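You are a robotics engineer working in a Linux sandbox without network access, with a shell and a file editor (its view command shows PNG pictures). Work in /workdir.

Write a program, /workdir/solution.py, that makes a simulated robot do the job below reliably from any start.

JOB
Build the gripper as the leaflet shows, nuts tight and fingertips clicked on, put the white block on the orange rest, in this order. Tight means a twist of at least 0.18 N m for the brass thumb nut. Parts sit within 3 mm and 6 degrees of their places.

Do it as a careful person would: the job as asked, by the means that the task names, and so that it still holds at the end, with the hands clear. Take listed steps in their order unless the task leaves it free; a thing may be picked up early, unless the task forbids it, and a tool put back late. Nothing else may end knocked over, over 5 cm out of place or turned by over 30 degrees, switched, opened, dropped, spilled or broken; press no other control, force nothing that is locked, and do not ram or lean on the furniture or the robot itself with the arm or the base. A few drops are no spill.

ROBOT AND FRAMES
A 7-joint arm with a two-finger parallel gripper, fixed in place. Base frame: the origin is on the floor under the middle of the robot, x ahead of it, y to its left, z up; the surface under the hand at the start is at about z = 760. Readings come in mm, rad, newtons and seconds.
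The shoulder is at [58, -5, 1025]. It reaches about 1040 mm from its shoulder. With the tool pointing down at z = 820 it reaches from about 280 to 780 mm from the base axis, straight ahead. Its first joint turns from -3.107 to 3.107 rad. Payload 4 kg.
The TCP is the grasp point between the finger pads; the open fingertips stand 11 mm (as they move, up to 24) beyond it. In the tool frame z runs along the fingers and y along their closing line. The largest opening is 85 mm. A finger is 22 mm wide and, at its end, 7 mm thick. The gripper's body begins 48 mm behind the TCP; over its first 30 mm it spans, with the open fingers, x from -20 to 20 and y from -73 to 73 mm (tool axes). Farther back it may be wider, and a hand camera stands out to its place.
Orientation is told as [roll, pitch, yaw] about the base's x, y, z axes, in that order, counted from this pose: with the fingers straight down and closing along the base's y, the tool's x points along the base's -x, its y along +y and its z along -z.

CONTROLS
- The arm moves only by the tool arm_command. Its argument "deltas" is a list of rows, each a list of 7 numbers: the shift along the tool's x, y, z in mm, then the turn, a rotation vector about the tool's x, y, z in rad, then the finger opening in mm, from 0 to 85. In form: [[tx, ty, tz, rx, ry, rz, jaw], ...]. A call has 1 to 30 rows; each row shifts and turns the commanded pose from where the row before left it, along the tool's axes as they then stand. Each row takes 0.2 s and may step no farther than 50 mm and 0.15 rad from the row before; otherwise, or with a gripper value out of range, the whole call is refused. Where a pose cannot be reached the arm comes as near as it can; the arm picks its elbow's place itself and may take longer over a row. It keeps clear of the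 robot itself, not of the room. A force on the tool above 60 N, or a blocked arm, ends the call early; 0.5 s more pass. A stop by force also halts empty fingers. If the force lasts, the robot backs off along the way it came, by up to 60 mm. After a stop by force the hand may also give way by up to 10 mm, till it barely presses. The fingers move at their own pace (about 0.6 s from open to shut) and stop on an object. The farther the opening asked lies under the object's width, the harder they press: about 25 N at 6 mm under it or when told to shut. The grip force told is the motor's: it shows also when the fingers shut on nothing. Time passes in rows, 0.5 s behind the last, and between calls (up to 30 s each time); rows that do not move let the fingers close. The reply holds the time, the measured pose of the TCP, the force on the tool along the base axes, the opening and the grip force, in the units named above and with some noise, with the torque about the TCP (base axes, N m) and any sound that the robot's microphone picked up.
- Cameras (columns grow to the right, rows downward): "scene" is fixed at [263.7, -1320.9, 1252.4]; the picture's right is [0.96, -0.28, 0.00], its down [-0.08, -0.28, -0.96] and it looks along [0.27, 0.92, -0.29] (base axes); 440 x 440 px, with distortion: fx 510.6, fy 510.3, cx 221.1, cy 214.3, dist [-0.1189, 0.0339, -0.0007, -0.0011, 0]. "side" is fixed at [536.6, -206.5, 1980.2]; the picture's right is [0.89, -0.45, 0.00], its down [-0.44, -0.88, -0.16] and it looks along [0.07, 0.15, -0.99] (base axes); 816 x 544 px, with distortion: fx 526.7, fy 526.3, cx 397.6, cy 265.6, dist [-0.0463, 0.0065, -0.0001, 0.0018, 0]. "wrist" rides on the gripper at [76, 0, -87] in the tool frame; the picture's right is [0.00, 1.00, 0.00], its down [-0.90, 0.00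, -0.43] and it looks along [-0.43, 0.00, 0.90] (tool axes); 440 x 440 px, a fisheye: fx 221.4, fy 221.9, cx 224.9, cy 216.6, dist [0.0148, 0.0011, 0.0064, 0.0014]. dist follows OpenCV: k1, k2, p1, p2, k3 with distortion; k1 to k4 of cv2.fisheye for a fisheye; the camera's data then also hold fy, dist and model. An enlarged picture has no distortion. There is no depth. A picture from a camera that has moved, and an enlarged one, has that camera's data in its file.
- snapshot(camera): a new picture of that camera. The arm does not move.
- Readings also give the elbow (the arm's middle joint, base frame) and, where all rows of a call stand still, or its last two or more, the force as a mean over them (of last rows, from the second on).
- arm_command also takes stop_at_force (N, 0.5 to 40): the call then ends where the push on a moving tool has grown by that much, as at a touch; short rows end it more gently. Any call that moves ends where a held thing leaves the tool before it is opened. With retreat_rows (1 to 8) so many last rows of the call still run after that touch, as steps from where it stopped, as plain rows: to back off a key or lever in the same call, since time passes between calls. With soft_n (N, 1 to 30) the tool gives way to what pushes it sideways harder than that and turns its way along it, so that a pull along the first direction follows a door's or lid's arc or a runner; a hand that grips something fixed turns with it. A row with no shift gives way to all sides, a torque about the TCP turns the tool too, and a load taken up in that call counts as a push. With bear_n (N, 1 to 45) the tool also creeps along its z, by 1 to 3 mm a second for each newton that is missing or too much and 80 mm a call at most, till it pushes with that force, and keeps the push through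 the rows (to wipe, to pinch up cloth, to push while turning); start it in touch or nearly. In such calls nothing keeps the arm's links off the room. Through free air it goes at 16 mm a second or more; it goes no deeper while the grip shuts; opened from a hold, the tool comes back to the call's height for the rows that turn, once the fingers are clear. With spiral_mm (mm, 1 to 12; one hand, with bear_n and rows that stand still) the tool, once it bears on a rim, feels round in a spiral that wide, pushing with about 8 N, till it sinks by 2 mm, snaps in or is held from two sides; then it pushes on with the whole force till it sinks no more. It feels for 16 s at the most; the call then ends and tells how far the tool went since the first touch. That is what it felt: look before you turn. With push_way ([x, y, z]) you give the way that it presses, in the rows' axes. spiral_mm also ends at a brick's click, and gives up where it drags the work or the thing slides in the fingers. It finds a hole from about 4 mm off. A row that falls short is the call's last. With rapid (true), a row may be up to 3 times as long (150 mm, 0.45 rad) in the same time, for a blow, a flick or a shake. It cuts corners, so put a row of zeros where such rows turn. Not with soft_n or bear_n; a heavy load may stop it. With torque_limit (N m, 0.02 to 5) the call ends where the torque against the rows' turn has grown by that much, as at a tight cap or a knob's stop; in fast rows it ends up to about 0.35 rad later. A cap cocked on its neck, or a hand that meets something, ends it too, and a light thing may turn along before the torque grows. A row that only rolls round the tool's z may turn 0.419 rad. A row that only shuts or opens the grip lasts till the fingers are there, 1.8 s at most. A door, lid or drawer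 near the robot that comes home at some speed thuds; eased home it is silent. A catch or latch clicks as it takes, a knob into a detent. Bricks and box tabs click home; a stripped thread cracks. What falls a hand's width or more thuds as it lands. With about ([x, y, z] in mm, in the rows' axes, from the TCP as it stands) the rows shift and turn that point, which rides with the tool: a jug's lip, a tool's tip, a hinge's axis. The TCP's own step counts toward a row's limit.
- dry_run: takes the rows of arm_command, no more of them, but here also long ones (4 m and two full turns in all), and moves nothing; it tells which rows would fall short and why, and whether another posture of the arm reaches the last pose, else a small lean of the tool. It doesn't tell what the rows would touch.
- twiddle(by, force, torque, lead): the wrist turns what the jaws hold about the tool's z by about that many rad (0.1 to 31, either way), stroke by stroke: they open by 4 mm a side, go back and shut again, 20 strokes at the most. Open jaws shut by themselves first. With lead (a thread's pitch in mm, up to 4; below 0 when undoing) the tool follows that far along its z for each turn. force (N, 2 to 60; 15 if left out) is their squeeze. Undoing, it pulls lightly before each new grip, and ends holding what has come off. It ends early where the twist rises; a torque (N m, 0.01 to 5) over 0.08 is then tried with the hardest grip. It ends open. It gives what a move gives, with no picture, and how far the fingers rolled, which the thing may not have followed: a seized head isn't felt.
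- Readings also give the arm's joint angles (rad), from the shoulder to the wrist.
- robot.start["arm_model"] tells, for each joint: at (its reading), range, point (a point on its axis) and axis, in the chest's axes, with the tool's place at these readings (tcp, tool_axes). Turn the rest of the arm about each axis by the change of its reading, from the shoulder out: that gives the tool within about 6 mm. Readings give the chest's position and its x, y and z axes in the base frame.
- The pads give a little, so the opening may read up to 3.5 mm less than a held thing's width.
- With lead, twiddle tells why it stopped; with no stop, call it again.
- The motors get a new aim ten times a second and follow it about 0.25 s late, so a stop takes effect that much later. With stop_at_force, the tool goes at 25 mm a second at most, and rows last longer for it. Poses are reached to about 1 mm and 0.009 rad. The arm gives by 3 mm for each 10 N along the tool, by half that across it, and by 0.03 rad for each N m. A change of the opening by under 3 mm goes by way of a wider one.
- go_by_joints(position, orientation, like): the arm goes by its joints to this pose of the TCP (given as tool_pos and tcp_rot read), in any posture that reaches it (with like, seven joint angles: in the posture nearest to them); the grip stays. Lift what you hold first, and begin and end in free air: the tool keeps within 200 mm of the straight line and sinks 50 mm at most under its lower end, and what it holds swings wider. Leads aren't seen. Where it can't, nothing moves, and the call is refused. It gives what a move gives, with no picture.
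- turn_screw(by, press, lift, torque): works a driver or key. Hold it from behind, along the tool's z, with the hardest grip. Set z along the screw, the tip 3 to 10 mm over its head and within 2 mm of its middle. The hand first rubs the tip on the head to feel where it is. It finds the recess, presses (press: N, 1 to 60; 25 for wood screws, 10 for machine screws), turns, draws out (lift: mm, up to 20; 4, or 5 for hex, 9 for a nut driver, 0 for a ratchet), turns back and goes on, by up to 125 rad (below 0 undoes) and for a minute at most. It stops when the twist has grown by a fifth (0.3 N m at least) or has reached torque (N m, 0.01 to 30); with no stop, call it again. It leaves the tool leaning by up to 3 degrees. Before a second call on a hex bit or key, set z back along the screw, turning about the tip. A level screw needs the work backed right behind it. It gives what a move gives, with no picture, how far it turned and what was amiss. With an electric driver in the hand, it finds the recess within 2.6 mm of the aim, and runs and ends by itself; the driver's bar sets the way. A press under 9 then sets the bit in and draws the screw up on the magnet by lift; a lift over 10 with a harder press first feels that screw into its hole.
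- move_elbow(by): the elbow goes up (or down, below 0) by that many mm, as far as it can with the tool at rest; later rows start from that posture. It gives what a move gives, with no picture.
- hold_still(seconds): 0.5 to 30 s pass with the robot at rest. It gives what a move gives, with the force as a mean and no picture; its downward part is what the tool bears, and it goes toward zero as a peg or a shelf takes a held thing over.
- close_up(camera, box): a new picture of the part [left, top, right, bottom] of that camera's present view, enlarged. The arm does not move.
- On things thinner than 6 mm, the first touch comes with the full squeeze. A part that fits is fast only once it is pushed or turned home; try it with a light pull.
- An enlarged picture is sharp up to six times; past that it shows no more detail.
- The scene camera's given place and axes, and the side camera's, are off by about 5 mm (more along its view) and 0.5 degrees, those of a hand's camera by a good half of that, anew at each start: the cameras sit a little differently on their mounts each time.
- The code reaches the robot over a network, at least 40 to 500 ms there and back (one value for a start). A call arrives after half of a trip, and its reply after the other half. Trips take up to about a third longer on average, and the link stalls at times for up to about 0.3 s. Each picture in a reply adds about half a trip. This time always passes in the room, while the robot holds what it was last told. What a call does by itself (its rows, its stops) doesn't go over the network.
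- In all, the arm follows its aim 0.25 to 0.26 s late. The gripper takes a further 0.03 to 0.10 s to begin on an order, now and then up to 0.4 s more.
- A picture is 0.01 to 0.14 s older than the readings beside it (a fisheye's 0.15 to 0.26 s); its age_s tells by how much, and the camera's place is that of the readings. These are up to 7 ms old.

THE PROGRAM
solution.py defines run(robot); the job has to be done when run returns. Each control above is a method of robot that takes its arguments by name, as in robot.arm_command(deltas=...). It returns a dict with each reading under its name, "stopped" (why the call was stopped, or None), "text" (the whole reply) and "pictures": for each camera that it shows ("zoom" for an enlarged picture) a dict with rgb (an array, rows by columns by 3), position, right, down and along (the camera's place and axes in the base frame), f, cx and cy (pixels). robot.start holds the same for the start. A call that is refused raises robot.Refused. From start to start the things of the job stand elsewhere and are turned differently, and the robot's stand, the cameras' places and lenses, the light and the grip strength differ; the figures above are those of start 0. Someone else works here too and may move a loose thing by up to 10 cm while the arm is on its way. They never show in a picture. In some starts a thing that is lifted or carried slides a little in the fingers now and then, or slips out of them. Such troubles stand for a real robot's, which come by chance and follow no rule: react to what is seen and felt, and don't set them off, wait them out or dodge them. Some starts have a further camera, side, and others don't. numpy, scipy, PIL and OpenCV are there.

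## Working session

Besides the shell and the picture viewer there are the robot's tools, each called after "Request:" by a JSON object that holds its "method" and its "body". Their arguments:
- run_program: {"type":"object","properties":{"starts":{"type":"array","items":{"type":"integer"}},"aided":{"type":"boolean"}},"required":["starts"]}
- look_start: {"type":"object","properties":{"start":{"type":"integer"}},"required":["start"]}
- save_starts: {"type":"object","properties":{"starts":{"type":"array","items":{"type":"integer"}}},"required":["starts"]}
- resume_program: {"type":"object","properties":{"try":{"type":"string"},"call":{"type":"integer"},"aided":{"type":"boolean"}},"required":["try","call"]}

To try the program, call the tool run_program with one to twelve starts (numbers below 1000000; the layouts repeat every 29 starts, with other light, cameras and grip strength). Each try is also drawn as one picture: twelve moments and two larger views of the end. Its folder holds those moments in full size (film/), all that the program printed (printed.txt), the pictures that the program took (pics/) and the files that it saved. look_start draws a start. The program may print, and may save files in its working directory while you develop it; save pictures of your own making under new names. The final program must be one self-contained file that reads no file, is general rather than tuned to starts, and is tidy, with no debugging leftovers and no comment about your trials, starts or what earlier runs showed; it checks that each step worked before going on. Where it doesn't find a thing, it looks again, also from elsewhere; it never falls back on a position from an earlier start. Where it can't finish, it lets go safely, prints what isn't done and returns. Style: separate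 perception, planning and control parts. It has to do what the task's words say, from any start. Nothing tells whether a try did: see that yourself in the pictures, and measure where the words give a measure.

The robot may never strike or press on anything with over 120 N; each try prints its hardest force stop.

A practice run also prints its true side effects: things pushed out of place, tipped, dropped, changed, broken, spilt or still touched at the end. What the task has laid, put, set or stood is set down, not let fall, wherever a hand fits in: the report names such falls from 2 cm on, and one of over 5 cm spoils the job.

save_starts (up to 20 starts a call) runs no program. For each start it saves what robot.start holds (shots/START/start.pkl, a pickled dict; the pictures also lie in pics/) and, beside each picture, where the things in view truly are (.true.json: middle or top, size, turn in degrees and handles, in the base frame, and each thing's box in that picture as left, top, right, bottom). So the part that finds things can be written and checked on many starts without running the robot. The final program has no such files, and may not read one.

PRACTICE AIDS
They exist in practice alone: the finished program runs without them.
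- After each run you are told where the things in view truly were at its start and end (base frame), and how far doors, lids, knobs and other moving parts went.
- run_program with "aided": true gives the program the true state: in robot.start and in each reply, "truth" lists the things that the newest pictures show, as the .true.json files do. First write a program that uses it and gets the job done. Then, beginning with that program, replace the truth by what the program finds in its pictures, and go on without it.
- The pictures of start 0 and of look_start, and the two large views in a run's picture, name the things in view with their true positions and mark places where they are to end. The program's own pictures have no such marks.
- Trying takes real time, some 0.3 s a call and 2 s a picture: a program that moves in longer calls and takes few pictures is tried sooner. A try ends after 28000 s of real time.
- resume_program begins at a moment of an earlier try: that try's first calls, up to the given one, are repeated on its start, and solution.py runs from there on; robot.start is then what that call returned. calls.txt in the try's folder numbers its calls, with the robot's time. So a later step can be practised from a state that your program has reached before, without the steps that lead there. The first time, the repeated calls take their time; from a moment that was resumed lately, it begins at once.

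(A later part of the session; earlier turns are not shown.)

```bash
cd /workdir && cat src/s00_head.py src/s10_solid.py src/s15_shapes.py
```

```text
"""Builds the gripper of the leaflet on its jig and lays the white block on the orange rest.

The file has five parts: geometry helpers, the shapes of the parts, perception (fitting those
shapes to the hand camera's pictures), planning (reach, clearance, grasps) and control.
Lengths are in mm, angles in rad, poses are 4 x 4 matrices in the base frame.
"""
import itertools
from collections import namedtuple
from functools import lru_cache

import cv2
import numpy as np
from scipy.spatial.transform import Rotation

# ======================================================================================
# Geometry helpers
# ======================================================================================

X, Y, Z = np.eye(3)
DEG = np.pi / 180


def turn(vector):
    """Rotation matrix of a rotation vector."""
    return cv2.Rodrigues(np.asarray(vector, float))[0]


def turn_vector(rotation):
    """Rotation vector of a rotation matrix."""
    return Rotation.from_matrix(rotation[:3, :3]).as_rotvec()


def pose(place=(0, 0, 0), rotation=None):
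    out = np.eye(4)
    out[:3, 3] = place
    if rotation is not None:
        out[:3, :3] = rotation
    return out


def flat_pose(x, y, z, yaw=0.0):
    return pose((x, y, z), turn(Z * yaw))


def inverse(frame):
    return pose(-frame[:3, :3].T @ frame[:3, 3], frame[:3, :3].T)


def apply(frame, points):
    return np.asarray(points, float) @ frame[:3, :3].T + frame[:3, 3]


def shifted(frame, offset):
    """The frame moved by an offset that is given in base axes."""
    return pose(frame[:3, 3] + offset, frame[:3, :3])


def turned_about(frame, vector, pivot):
    """The frame turned by a rotation vector (base axes) about a point."""
    rotation = turn(vector)
    return pose(pivot + rotation @ (frame[:3, 3] - pivot), rotation @ frame[:3, :3])


def length(vector):
    return float(np.linalg.norm(vector))


def unit(vector):
    vector = np.asarray(vector, float)
    return vector / np.maximum(np.linalg.norm(vector, axis=-1, keepdims=True), 1e-9)


def wrap(angle):
    return (angle + np.pi) % (2 * np.pi) - np.pi


def heading(vector):
    return float(np.arctan2(vector[1], vector[0]))


def angle_between(a, b):
    return float(np.arccos(np.clip(unit(a) @ unit(b), -1, 1)))


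def shortest_turn(a, b):
    """Rotation vector that brings direction a to direction b."""
    axis = np.cross(a, b)
    if length(axis) < 1e-9:
        axis = np.cross(a, X if abs(unit(a)[0]) < 0.9 else Y)
    return unit(axis) * angle_between(a, b)


def axes_along(z_axis, x_hint):
    """Right-handed axes with the given z and with x as near to the hint as can be."""
    z_axis = unit(z_axis)
    y_axis = unit(np.cross(z_axis, x_hint))
    return np.column_stack([np.cross(y_axis, z_axis), y_axis, z_axis])


# ======================================================================================
# Shapes
# ======================================================================================

def arc(x, y, radius, start, end):
    """Points on a circle from one angle to another (degrees)."""
    angles = np.radians(np.linspace(start, end, int(np.ceil(abs(end - start) / 12.01)) + 1))
    return [(x + radius * np.cos(a), y + radius * np.sin(a)) for a in angles]


def circle(x, y, radius):
    return arc(x, y, radius, 0, 360)[:-1]


def rectangle(x0, x1, y0, y1):
    return [(x0, y0), (x1, y0), (x1, y1), (x0, y1)]


def mirrored(outline):
    return [(x, -y) for x, y in outline[::-1]]


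class Solid:
    """A rigid shape made of upright prisms and cones.

    It keeps points along its edges, each with the edge's direction and the normals of the two
    faces that meet there, and a voxel grid that tells what the shape hides.
    """

    def __init__(self, spacing=1.5, voxel=0.5):
        self.spacing, self.voxel = spacing, voxel
        self.pieces, self._rows = [], []

    def _add(self, points, tangents, normals_a, normals_b, crease, weight):
        columns = np.broadcast_arrays(points, tangents, normals_a, normals_b)
        tags = np.broadcast_to([crease, weight], (len(points), 2))
        self._rows.append(np.hstack(columns + (tags,)))

    def rim(self, outline, z, facing, weight=1.0):
        """The edge round a level face; the outline runs anticlockwise round the material."""
        corners = np.array(outline, float)
        sides = np.roll(corners, -1, 0) - corners
        lengths = np.linalg.norm(sides, axis=1)
        ends = np.cumsum(lengths)
        count = max(12, int(ends[-1] / self.spacing))
        along = (np.arange(count) + 0.5) * ends[-1] / count
        side = np.searchsorted(ends, along)
        share = 1 - (ends[side] - along) / lengths[side]
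        points = np.c_[corners[side] + share[:, None] * sides[side], np.full(count, z)]
        tangents = np.c_[unit(sides[side]), np.zeros(count)]
        self._add(points, tangents, Z * facing, np.cross(tangents, Z), True, weight)
        return self

    def prism(self, outline, z0, z1, holes=(), top=1.0, bottom=0.6, walls=1.0, upper=None):
        """An extruded outline (tapering to upper, if given); the weights tell how clear its edges are."""
        low = np.c_[np.array(outline, float), np.full(len(outline), z0)]
        high = np.c_[np.array(upper or outline, float), np.full(len(outline), z1)]
        for ring, z, facing, weight in ((high, z1, 1, top), (low, z0, -1, bottom)):
            if weight:
                self.rim(ring[:, :2], z, facing, weight)
                for hole in holes:
                    self.rim(hole[::-1], z, facing, weight)
        after = unit(np.cross(np.roll(low, -1, 0) - low, high - low))
        before = np.roll(after, 1, 0)
        crease = np.sum(after * before, axis=1) < np.cos(28 * DEG)
        convex = np.cross(before, after)[:, 2] > 0
        count = max(1, int((z1 - z0) / self.spacing))
        for share in (np.arange(count) + 0.5) / count if walls else ():
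            for is_crease in (True, False):
                keep = convex & (crease == is_crease)
                if keep.any():
                    self._add((low + share * (high - low))[keep], unit(high - low)[keep],
                              before[keep], after[keep], is_crease, walls)
        self.pieces.append(((low[:, :2] + high[:, :2]) / 2, z0, z1, holes))
        return self

    def pin(self, x, y, radius, z0, z1, taper=0.0, tip_radius=None, foot=0.0):
        """An upright round pin, whose last part may taper."""
        shank = circle(x, y, radius)
        self.prism(shank, z0, z1 - taper, top=0.0 if taper else 1.0, bottom=foot)
        if taper:
            self.prism(shank, z1 - taper, z1, bottom=0, upper=circle(x, y, tip_radius))
        return self

    def done(self):
        rows = np.vstack(self._rows)
        self.points, self.tangents, self.normals_a, self.normals_b = np.split(rows[:, :12], 4, axis=1)
        self.crease, self.weights = rows[:, 12] > 0, rows[:, 13]
        self.corners = np.vstack([np.c_[outline, np.full(len(outline), z)]
                                  for outline, z0, z1, _ in self.pieces for z in (z0, z1)])
        self.low, self.high = self.corners.min(0), self.corners.max(0)
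        self.centre = (self.low + self.high) / 2
        self.radius = float(np.linalg.norm(self.corners - self.centre, axis=1).max())
        self._grid = None
        return self

    def grid(self):
        """Voxels that lie well inside the shape, with an empty border."""
        if self._grid is None:
            size = np.ceil((self.high - self.low) / self.voxel).astype(int) + 3
            self._grid = np.zeros(size, bool)
            for outline, z0, z1, _ in self.pieces:
                mask = np.zeros(size[:2], np.uint8)
                cells = (outline - self.low[:2]) / self.voxel + 1
                cv2.fillPoly(mask, [np.round(cells[:, ::-1] * 16).astype(np.int32)], 1, shift=4)
                mask = cv2.erode(mask, np.ones((3, 3), np.uint8)) > 0
                first, last = (np.array([z0, z1]) - self.low[2]) / self.voxel + 1
                self._grid[mask, int(np.ceil(first + 0.5)):int(np.floor(last + 0.5))] = True
        return self._grid

    def contains(self, points):
        grid = self.grid()
        cells = np.clip(np.rint((points - self.low) / self.voxel + 1), 0, np.array(grid.shape) - 1).astype(int)
        return grid[cells[..., 0], cells[..., 1], cells[..., 2]]

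    def hides(self, points, eye):
        """Which of the points (in the shape's frame) the shape hides from the eye."""
        rays = unit(eye - points) + 1e-9
        to_low, to_high = (self.low - points) / rays, (self.high - points) / rays
        enter = np.maximum(np.minimum(to_low, to_high).max(1), 2 * self.voxel)
        leave = np.minimum(np.maximum(to_low, to_high).min(1), np.linalg.norm(eye - points, axis=1))
        hidden = leave > enter
        if hidden.any():
            span = (leave - enter)[hidden]
            steps = enter[hidden, None] + span[:, None] * np.linspace(0, 1, int(min(60, span.max() / 1.2)) + 2)
            hidden[hidden] = self.contains(points[hidden, None] + steps[..., None] * rays[hidden, None]).any(1)
        return hidden

    def edges_seen_from(self, eye):
        """Indices of the edge points that show from the eye, and which of them are outline."""
        rays = unit(eye - self.points)
        front_a = np.sum(self.normals_a * rays, axis=1) > 0
        front_b = np.sum(self.normals_b * rays, axis=1) > 0
        outline = front_a != front_b
        across = np.abs(np.sum(self.tangents * rays, axis=1)) < 0.96
        index = np.flatnonzero((outline | (front_a & front_b & self.crease)) & across)
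        index = index[~self.hides(self.points[index], eye)]
        return index, outline[index]


ARM_LENGTH, ARM_ANGLE = 55.0, 40 * DEG
GEAR_AXIS, LINK_AXIS, STUD, TAB = (-73.0, 18.0), (-41.0, 9.0), (-121.0, 37.0), (57.0, 29.0)
PLATE_Z, ARM_Z, FINGER_Z, DECK_Z, STUD_TOP = 40.0, 52.0, 60.0, 68.0, 85.0
REST_MIDDLE, REST_SIZE = np.array([82.0, 0.0, DECK_Z]), (122.0, 30.8)


def jig_shape():
    """The empty jig: origin under its middle, x toward the orange rest."""
    jig = Solid(spacing=2.5, voxel=1.0)
    jig.prism(rectangle(-144.8, 145.2, -75, 75), 0, 8, top=0.5, bottom=0, walls=0)
    jig.rim(rectangle(-138.5, -72, -71.7, -60.3), 8, 1)
    half = [(-29, 18.2), (-58.5, 49)] + arc(-128, 44, 5, 90, 180)
    jig.prism(half + mirrored(half), PLATE_Z - 3, PLATE_Z, [rectangle(-103.8, -62.2, 7.35, 28.65)], walls=0)
    jig.prism(rectangle(21.2, 143, -15.4, 15.4), DECK_Z - 4, DECK_Z, top=0.7)
    for side in (1, -1):
        jig.pin(STUD[0], side * STUD[1], 3, PLATE_Z, STUD_TOP, 1.2, 2.0)
        jig.pin(TAB[0], side * TAB[1], 7, 8, FINGER_Z)
        for x, y in (GEAR_AXIS, LINK_AXIS):
            if (x, y * side) != GEAR_AXIS:
                jig.pin(x, side * y, 5.1, PLATE_Z, ARM_Z).pin(x, side * y, 3, ARM_Z, 65, 3, 1.6)
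            along_arm = flat_pose(x, side * y, 0, side * ARM_ANGLE)

            def across(y0, y1):
                corners = np.c_[rectangle(49.6, 60, *sorted((y0, y1))), np.zeros(4)]
                return [tuple(corner[:2]) for corner in apply(along_arm, corners)]

            jig.prism(across(-11.2, 11.2), 8, ARM_Z, top=0.4, bottom=0.4, walls=0.6)
            for ear in (1, -1):
                jig.prism(across(ear * 6.5, ear * 11.2), ARM_Z, 58.2, top=0.3, bottom=0, walls=0,
                          upper=across(ear * 10.8, ear * 11.6))
    return jig.done()


def servo_shape():
    servo = Solid().prism(rectangle(-30, 10, -10, 10), 0, 36, bottom=1)
    servo.prism(rectangle(-37, -30, -9, 9), 26, 28.5).prism(rectangle(10, 17, -9, 9), 26, 28.5)
    return servo.pin(0, 0, 5.6, 36, 38).pin(0, 0, 3, 38, 46, 2, 1.6).done()


def gear_arm_shape(teeth):
    root = 15.4
    angle = neck = np.degrees(np.arcsin(6.5 / root))
    outline = arc(ARM_LENGTH, 0, 6.5, -90, 90)
    for tooth in teeth:
        flank = [(15.34, -1.4, 0), (17.8, -1.07, 0), (19.73, -0.43, 0), (19.73, 0.43, 0), (17.8, 1.07, 0)]
        outline += arc(0, 0, root, angle, tooth - 5.2)[:-1]
        outline += [tuple(corner[:2]) for corner in apply(flat_pose(0, 0, 0, tooth * DEG), flank)]
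        angle = tooth + 5.2
    outline += arc(0, 0, root, angle, 360 - neck)
    arm = Solid().prism(outline, 0, 8, [circle(0, 0, 3.35)], bottom=0.5, walls=0.4)
    return arm.pin(ARM_LENGTH, 0, 3, 8, 21, 3, 1.6).done()


def link_shape():
    link = Solid().prism(arc(ARM_LENGTH, 0, 6.5, -90, 90) + arc(0, 0, 6.5, 90, 270), 0, 8, [circle(0, 0, 3.45)])
    return link.pin(ARM_LENGTH, 0, 3, 8, 21, 3, 1.6).done()


def finger_shape(side):
    outline = (arc(0, 0, 7.5, 74.3, 254.3) + [(29, -16), (64, -31.85)]
               + arc(97.7, -24.35, 7.5, -90, 90) + [(67.4, -16.85), (34.2, -1.7)])
    finger = Solid().prism(outline if side > 0 else mirrored(outline), 0, 7.8,
                           [circle(0, 0, 3.55), circle(32, -9 * side, 3.55)])
    y = -24.35 * side
    tab = rectangle(80.8, 94.9, y - 2.8, y + 2.8)
    finger.prism(tab, 7.8, 15, top=0.5, bottom=0)
    return finger.prism(tab, 15, 16.8, bottom=0, walls=0, upper=rectangle(82, 93.7, y - 2.1, y + 2.1)).done()


def spacer_shape():
    return Solid(spacing=1.0).prism(circle(0, 0, 8), 0.2, 19.8, [circle(0, 0, 3.45)], bottom=1).done()


def cover_shape():
    half = arc(34.9, 12.7, 5, 0, 76) + [(3, 26), (-37.5, 26)] + arc(-48, 37, 10.5, 0, 180)
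    holes = [circle(x, y * side, radius) for side in (1, -1)
             for x, y, radius in ((-48, 37, 3.5), (0, 18, 3.8), (32, 9, 3.8))]
    return Solid(spacing=2.0).prism(half + mirrored(half), 0.1, 7.9, holes, bottom=1).done()


def nut_shape():
    return Solid(spacing=1.0).prism(circle(0, 0, 12.75), 0, 14.6, [circle(0, 0, 3.35)], bottom=1).done()


def fingertip_shape():
    tip = Solid(spacing=1.0).prism(rectangle(-14.95, 14.95, -10.9, 10.9), 0.1, 16.8, bottom=1)
    return tip.rim(rectangle(-7.5, 7.5, -3.2, 3.2)[::-1], 0.1, -1).done()


def block_shape():
    return Solid(spacing=2.5).prism(rectangle(-58.5, 58.5, -12, 12), 0, 16).done()


def slab_shape(length_x, length_y, height):
    """A board or box that lies on the table."""
    outline = rectangle(-length_x / 2, length_x / 2, -length_y / 2, length_y / 2)
    return Solid(spacing=5.0, voxel=2.0).prism(outline, 0, height, bottom=0, walls=0).done()


JIG = jig_shape()


# The robot's own hand

WRIST_LENGTH, UPPER_ARM, FOREARM = 309.5, 421.0, 314.0
CAMERA_IN_TOOL = pose((76.2, 0, -85.5), axes_along((-0.43, 0, 0.903), Y))
DOWN = np.diag([-1.0, 1.0, -1.0])
PAD_WIDTH, PAD_LENGTH, WIDEST = 22.0, 37.5, 85.0


def tip_reach(opening):
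    """How far the fingertips stand beyond the TCP."""
    return np.sqrt(57.15 ** 2 - (opening / 2 - 5.5) ** 2) - 32.95


def hand_boxes(opening, closed_to=None):
    """The hand as boxes (low corner, high corner) in the tool frame; the first two are the pads.

    With closed_to, the pads' boxes reach as far down as the pads come on their way to that width.
    """
    half, tip = opening / 2, tip_reach(opening)
    lowest = tip if closed_to is None else max(tip, tip_reach(closed_to))
    one_side = [((-11, half, tip - PAD_LENGTH), (11, half + 7, lowest)),
                ((-11, half + 7, tip - PAD_LENGTH), (11, half + 13, tip - 6)),
                ((-14, half, tip - 55), (14, half + 30, tip - PAD_LENGTH)),
                ((-20, min(half, 12), -95), (20, max(63, half + 32), tip - 55))]
    boxes = []
    for (x0, y0, z0), (x1, y1, z1) in one_side:
        boxes += [((x0, y0, z0), (x1, y1, z1)), ((x0, -y1, z0), (x1, -y0, z1))]
    boxes += [((-20, -40, -97), (20, 40, -48)), ((-40, -40, -WRIST_LENGTH - 45), (40, 40, -97)),
              ((40, -15, -122), (98, 15, -80)), ((35, -49, -166), (78, 49, -126)), ((-55, -18, -124), (-30, 18, -79))]
    return np.array(boxes, float)


@lru_cache(maxsize=None)
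def hand_shape(opening):
    """What of the hand can stand in the hand camera's way (opening in whole mm)."""
    hand = Solid(spacing=50.0, voxel=1.0)
    for low, high in hand_boxes(opening)[:9] + [[-1.5], [1.5]]:
        hand.prism(rectangle(low[0], high[0], low[1], high[1]), max(low[2], -70), high[2], walls=0)
    return hand.done()
```

```bash
cd /workdir && cat src/s20_view.py src/s25_bench.py src/draw.py
```

```text
# ======================================================================================
# Perception: pictures and the fit of a shape to their edges
# ======================================================================================

def camera_pose(picture):
    axes = np.column_stack([picture["right"], picture["down"], picture["along"]])
    return pose(picture["position"], Rotation.from_matrix(axes).as_matrix())


class View:
    """An enlarged (pinhole) picture with its camera's pose, and what stood in its way."""

    def __init__(self, picture, mount=None, blockers=()):
        self.rgb = np.ascontiguousarray(picture["rgb"])
        self.f, self.middle = picture["f"], np.array([picture["cx"], picture["cy"]], float)
        self.told = camera_pose(picture)
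        self.frame = self.told if mount is None else self.told @ mount
        self.blockers = list(blockers)
        self._slopes = None

    @property
    def eye(self):
        return self.frame[:3, 3]

    def project(self, points):
        local = (np.asarray(points, float) - self.eye) @ self.frame[:3, :3]
        return self.middle + self.f * local[..., :2] / np.maximum(local[..., 2:], 1e-3)

    def ray(self, pixel):
        return unit(self.frame[:3, :3] @ np.r_[(np.asarray(pixel) - self.middle) / self.f, 1.0])

    def shows(self, pixels, margin=2):
        size = np.array(self.rgb.shape[1::-1])
        return np.all((pixels > margin) & (pixels < size - 1 - margin), axis=-1)

    def blocked(self, points):
        hidden = np.zeros(len(points), bool)
        for solid, frame in self.blockers:
            back = inverse(frame)
            hidden |= solid.hides(apply(back, points), apply(back, self.eye))
        return hidden

    def pixel_size(self, point):
        return float((point - self.eye) @ self.frame[:3, 2]) / self.f

    def slopes(self):
        """Colour gradients along columns and rows, and the local brightness."""
        if self._slopes is None:
            smooth = cv2.GaussianBlur(self.rgb.astype(np.float32), (0, 0), 0.9)
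            self._slopes = (cv2.Sobel(smooth, -1, 1, 0, scale=0.125), cv2.Sobel(smooth, -1, 0, 1, scale=0.125),
                            cv2.blur(smooth.mean(2), (7, 7)))
        return self._slopes


def sample(image, pixels):
    pixels = pixels.astype(np.float32)
    return cv2.remap(image, pixels[..., 0], pixels[..., 1], cv2.INTER_LINEAR, borderMode=cv2.BORDER_REPLICATE)


Matches = namedtuple("Matches", "index points pixels normals offsets strength weights")


def match_edges(view, solid, frame, reach, limit=450):
    """For the shape's visible edge points, the likeliest picture edge within reach (pixels)."""
    index, outline = solid.edges_seen_from(apply(inverse(frame), view.eye))
    every = len(index) // limit + 1
    index, outline = index[::every], outline[::every]
    points = apply(frame, solid.points[index])
    pixels = view.project(points)
    keep = view.shows(pixels, 3)
    keep[keep] = ~view.blocked(points[keep])
    if keep.sum() < 5:
        return None
    index, outline, points, pixels = index[keep], outline[keep], points[keep], pixels[keep]
    tangents = unit(view.project(points + 0.1 * solid.tangents[index] @ frame[:3, :3].T) - pixels)
    normals = np.c_[-tangents[:, 1], tangents[:, 0]]
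    steps = np.arange(-np.ceil(reach) - 1, np.ceil(reach) + 1.1)
    line = pixels[:, None] + steps[:, None] * normals[:, None]
    by_column, by_row, brightness = view.slopes()
    along_line = [line + shift * tangents[:, None] for shift in (-1.5, 0, 1.5)]
    slope_u = sum(sample(by_column, spot) for spot in along_line) / 3
    slope_v = sum(sample(by_row, spot) for spot in along_line) / 3
    n_u, n_v = normals[:, 0, None, None], normals[:, 1, None, None]
    across = np.sqrt(np.mean((slope_u * n_u + slope_v * n_v) ** 2, axis=2))
    lengthwise = np.sqrt(np.mean((slope_v * n_u - slope_u * n_v) ** 2, axis=2))
    left, mid, right = across[:, :-2], across[:, 1:-1], across[:, 2:]
    contrast = ((across - 1.2 * lengthwise - 0.25) / (sample(brightness, line) + 40))[:, 1:-1]
    strength = np.where((mid > left) & (mid >= right), np.maximum(contrast, 0), 0)
    strength = strength / (strength + 0.015)
    offsets = steps[1:-1] + 0.5 * (left - right) / np.minimum(left - 2 * mid + right, -1e-6) * (strength > 0)
    best = np.argmax(strength ** 2 * np.exp(-1.5 * (offsets / reach) ** 2), axis=1)
    rows = np.arange(len(index))
    weights = solid.weights[index] * np.where(outline, 1.0, 0.7)
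    return Matches(index, points, pixels, normals, offsets[rows, best], strength[rows, best], weights)


def pixel_pull(view, matches):
    """How each match's offset changes as its point moves in the base frame (pixels per mm)."""
    local = (matches.points - view.eye) @ view.frame[:3, :3]
    depth = local[:, 2:]
    inward = -np.sum(matches.normals * local[:, :2], axis=1, keepdims=True) / depth
    return (view.f / depth * np.c_[matches.normals, inward]) @ view.frame[:3, :3].T


def robust_step(jacobian, offsets, weights, scale, stiffness, strain):
    """Least-squares step that plays down outliers, with springs toward the expected values."""
    step = np.zeros(jacobian.shape[1])
    for narrowing in (1.5, 1.0, 0.7):
        rest = (offsets - jacobian @ step) / (scale * narrowing)
        weighted = jacobian.T * (weights / (1 + rest ** 2) ** 2)
        step = np.linalg.solve(weighted @ jacobian + stiffness + 1e-3 * np.eye(len(step)),
                               weighted @ offsets - stiffness @ strain)
    return step


def support(views, solid, frame, tolerance=1.2):
    """Share (0 to 1) of the shape's visible edges that the pictures bear out."""
    found = total = 0.0
    for view in views:
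        matches = match_edges(view, solid, frame, 2 * tolerance)
        if matches is not None:
            found += np.sum(matches.weights * matches.strength * np.exp(-0.5 * (matches.offsets / tolerance) ** 2))
            total += matches.weights.sum()
    return found / total if total > 12 else 0.0


def fit_pose(views, solid, frame, reach=4.0, expected=None, springs=None, rounds=9):
    """Moves the shape from a first guess (good to about reach mm) onto the pictures' edges.

    springs is a 6 x 6 stiffness (shift of the shape's centre, then turn, in base axes) that
    draws the result toward the expected pose.
    """
    expected = frame if expected is None else expected
    springs = np.zeros((6, 6)) if springs is None else springs
    damping = np.diag([0.3] * 3 + [0.3 * solid.radius ** 2] * 3)
    for progress in np.minimum(np.linspace(0, 1.25, rounds), 1):
        centre = apply(frame, solid.centre)
        rows, offsets, weights, scales = [], [], [], []
        for view in views:
            pixels = max(2.0, reach / view.pixel_size(centre)) ** (1 - progress) * 2.0 ** progress
            matches = match_edges(view, solid, frame, pixels)
            if matches is not None:
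                pull = pixel_pull(view, matches)
                rows.append(np.c_[pull, np.cross(matches.points - centre, pull)])
                offsets.append(matches.offsets)
                weights.append(matches.weights * matches.strength ** 2)
                scales.append(np.full(len(pull), 0.6 * pixels))
        if not rows:
            break
        strain = np.r_[centre - apply(expected, solid.centre), turn_vector(frame[:3, :3] @ expected[:3, :3].T)]
        strain = np.linalg.solve(springs + damping, springs @ strain)
        step = robust_step(np.vstack(rows), np.concatenate(offsets), np.concatenate(weights),
                           np.concatenate(scales), springs + damping, strain)
        frame = shifted(turned_about(frame, step[3:], centre), step[:3])
    return frame


# ======================================================================================
# Perception: the jig and the camera's mount
# ======================================================================================

def lens_pixels(picture, points):
    """Where points show in a whole (distorted) picture."""
    local = apply(inverse(camera_pose(picture)), np.atleast_2d(points))
    dist, off_axis = np.asarray(picture["dist"], float), np.maximum(np.hypot(local[:, 0], local[:, 1]), 1e-9)
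    if picture["model"] == "fisheye":
        angle = np.arctan2(off_axis, local[:, 2])
        spread = angle * np.polyval(np.r_[dist[::-1], 1], angle ** 2)
    else:
        slope = off_axis / np.maximum(local[:, 2], 1e-3)
        spread = slope * np.polyval([dist[4], dist[1], dist[0], 1], np.minimum(slope ** 2, 2.0))
    scale = np.array([picture["f"], picture["fy"]]) * (spread / off_axis)[:, None]
    return np.array([picture["cx"], picture["cy"]]) + scale * local[:, :2]


class Chart:
    """A level, rectangular piece of the room, divided into square cells."""

    def __init__(self, frame, half_x, half_y, cell):
        self.frame, self.half, self.cell = frame, np.array([half_x, half_y], float), cell
        columns, rows = np.meshgrid(*(np.arange(int(2 * half / cell) + 1) for half in self.half))
        self.points = self.places(np.dstack([columns, rows]))

    def places(self, cells):
        flat = np.asarray(cells, float) * self.cell - self.half
        return apply(self.frame, np.concatenate([flat, np.zeros_like(flat[..., :1])], axis=-1))

    def cells(self, points):
        return (apply(inverse(self.frame), points)[..., :2] + self.half) / self.cell

    def from_whole_picture(self, picture):
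        pixels = lens_pixels(picture, self.points.reshape(-1, 3)).reshape(*self.points.shape[:2], 2)
        pixels = np.clip(pixels, -10, 5000).astype(np.float32)
        return cv2.remap(np.ascontiguousarray(picture["rgb"]), pixels[..., 0], pixels[..., 1], cv2.INTER_LINEAR)

    def rectangles(self, mask):
        """The mask's patches as (frame with x along the longer side, length, width, fill)."""
        found = []
        for contour in cv2.findContours(mask.astype(np.uint8), cv2.RETR_EXTERNAL, cv2.CHAIN_APPROX_SIMPLE)[0]:
            if len(contour) < 4:
                continue
            corners = self.places(cv2.boxPoints(cv2.minAreaRect(contour)))
            sides = sorted([corners[1] - corners[0], corners[2] - corners[1]], key=length)
            fill = cv2.contourArea(contour) * self.cell ** 2 / max(length(sides[0]) * length(sides[1]), 1.0)
            found.append((flat_pose(*corners.mean(0), heading(sides[1])),
                          length(sides[1]) + self.cell, length(sides[0]) + self.cell, fill))
        return found


def hue_saturation_value(rgb):
    """Hue in degrees, saturation and value from 0 to 1."""
    return cv2.split(cv2.cvtColor(rgb.astype(np.float32) / 255, cv2.COLOR_RGB2HSV))


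def orange_rests(picture, table_z):
    """Where a whole picture shows something like the orange rest: (misfit, frame), best first."""
    chart = Chart(flat_pose(300, 0, table_z + DECK_Z), 550, 850, 2.0)
    hue, saturation, value = hue_saturation_value(chart.from_whole_picture(picture))
    orange = (hue > 10) & (hue < 40) & (saturation > 0.55) & (value > 0.45)
    found = []
    for frame, long_side, short_side, fill in chart.rectangles(orange):
        misfit = abs(long_side - REST_SIZE[0]) / 20 + abs(short_side - REST_SIZE[1]) / 14 + max(0, 0.8 - fill) * 5
        if misfit < 2:
            found.append((misfit, frame))
    return sorted(found, key=lambda entry: entry[0])


def level_springs(hold_height):
    """Springs for fit_pose that keep a thing level, and maybe at its height."""
    return np.diag([0, 0, 1e5 if hold_height else 0, 1e9, 1e9, 0])


def fit_jig_roughly(views, rest):
    """The jig's pose and its support, from where the orange rest seems to be."""
    fits = []
    for yaw in (0, np.pi):
        guess = rest @ flat_pose(0, 0, 0, yaw) @ pose(-REST_MIDDLE)
        for offset in ((0, 0, 0), (12, 0, 0), (-12, 0, 0), (0, 12, 0), (0, -12, 0)):
            frame = fit_pose(views, JIG, guess @ pose(offset), 12, springs=level_springs(False), rounds=12)
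            fits.append((support(views, JIG, frame), frame))
            if fits[-1][0] > 0.45:
                return fits[-1]
    return max(fits, key=lambda fit: fit[0])


def calibrate(views, jig, hold_height):
    """Fits the camera's true seat on the hand, and the jig's pose, to pictures from several sides."""
    mount = inverse(views[0].told) @ views[0].frame
    springs = np.diag(np.r_[np.diag(level_springs(hold_height)), [2.0] * 3, [5e5] * 3])
    for reach in (14, 12, 10, 8, 6, 5, 4, 3, 2.5, 2, 2, 2):
        rows, offsets, weights = [], [], []
        for view in views:
            view.frame = view.told @ mount
            matches = match_edges(view, JIG, jig, reach, limit=1200)
            if matches is None:
                continue
            pull = pixel_pull(view, matches)
            camera_pull, local = pull @ view.frame[:3, :3], apply(inverse(view.frame), matches.points)
            rows.append(np.c_[pull, np.cross(matches.points - jig[:3, 3], pull),
                              -camera_pull, -np.cross(local, camera_pull)])
            offsets.append(matches.offsets)
            weights.append(matches.weights * matches.strength ** 2)
        strain = np.r_[np.zeros(6), mount[:3, 3], turn_vector(mount)]
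        step = robust_step(np.vstack(rows), np.concatenate(offsets), np.concatenate(weights),
                           0.6 * reach, springs, strain)
        jig = shifted(turned_about(jig, step[3:6], jig[:3, 3]), step[:3])
        mount = mount @ pose(step[6:9], turn(step[9:]))
    for view in views:
        view.frame = view.told @ mount
    return mount, jig

def overlay(view,items,k=2,gamma=0.7,reach=2.5):
    im=(255*(view.rgb[...,::-1]/255.)**gamma).astype(np.uint8)
    im=cv2.resize(im,None,fx=k,fy=k,interpolation=cv2.INTER_CUBIC)
    for solid,frame in items:
        m=match_edges(view,solid,frame,reach,3000)
        if m is None: continue
        for p,o,s in zip(m.pixels,m.offsets,m.strength):
            c=(0,255,0) if s>0.25 and abs(o)<1.2 else (0,255,255) if s>0.25 else (0,0,255)
            q=((p+0.5)*k-0.5)
            cv2.circle(im,(int(q[0]*16),int(q[1]*16)),int(10 if k>1 else 6),c,-1,cv2.LINE_AA,4)
    return im
def sheet(ims,n,name):
    ims=list(ims); h=max(i.shape[0] for i in ims); w=max(i.shape[1] for i in ims)
    ims=[np.pad(i,((0,h-i.shape[0]),(0,w-i.shape[1]),(0,0))) for i in ims]
    while len(ims)%n: ims.append(np.zeros_like(ims[0]))
    cv2.imwrite(name,np.vstack([np.hstack(ims[i:i+n]) for i in range(0,len(ims),n)]))
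def label(im,t,y=14):
    cv2.putText(im,t,(4,y),0,0.45,(0,0,0),3); cv2.putText(im,t,(4,y),0,0.45,(255,255,255),1); return im
```

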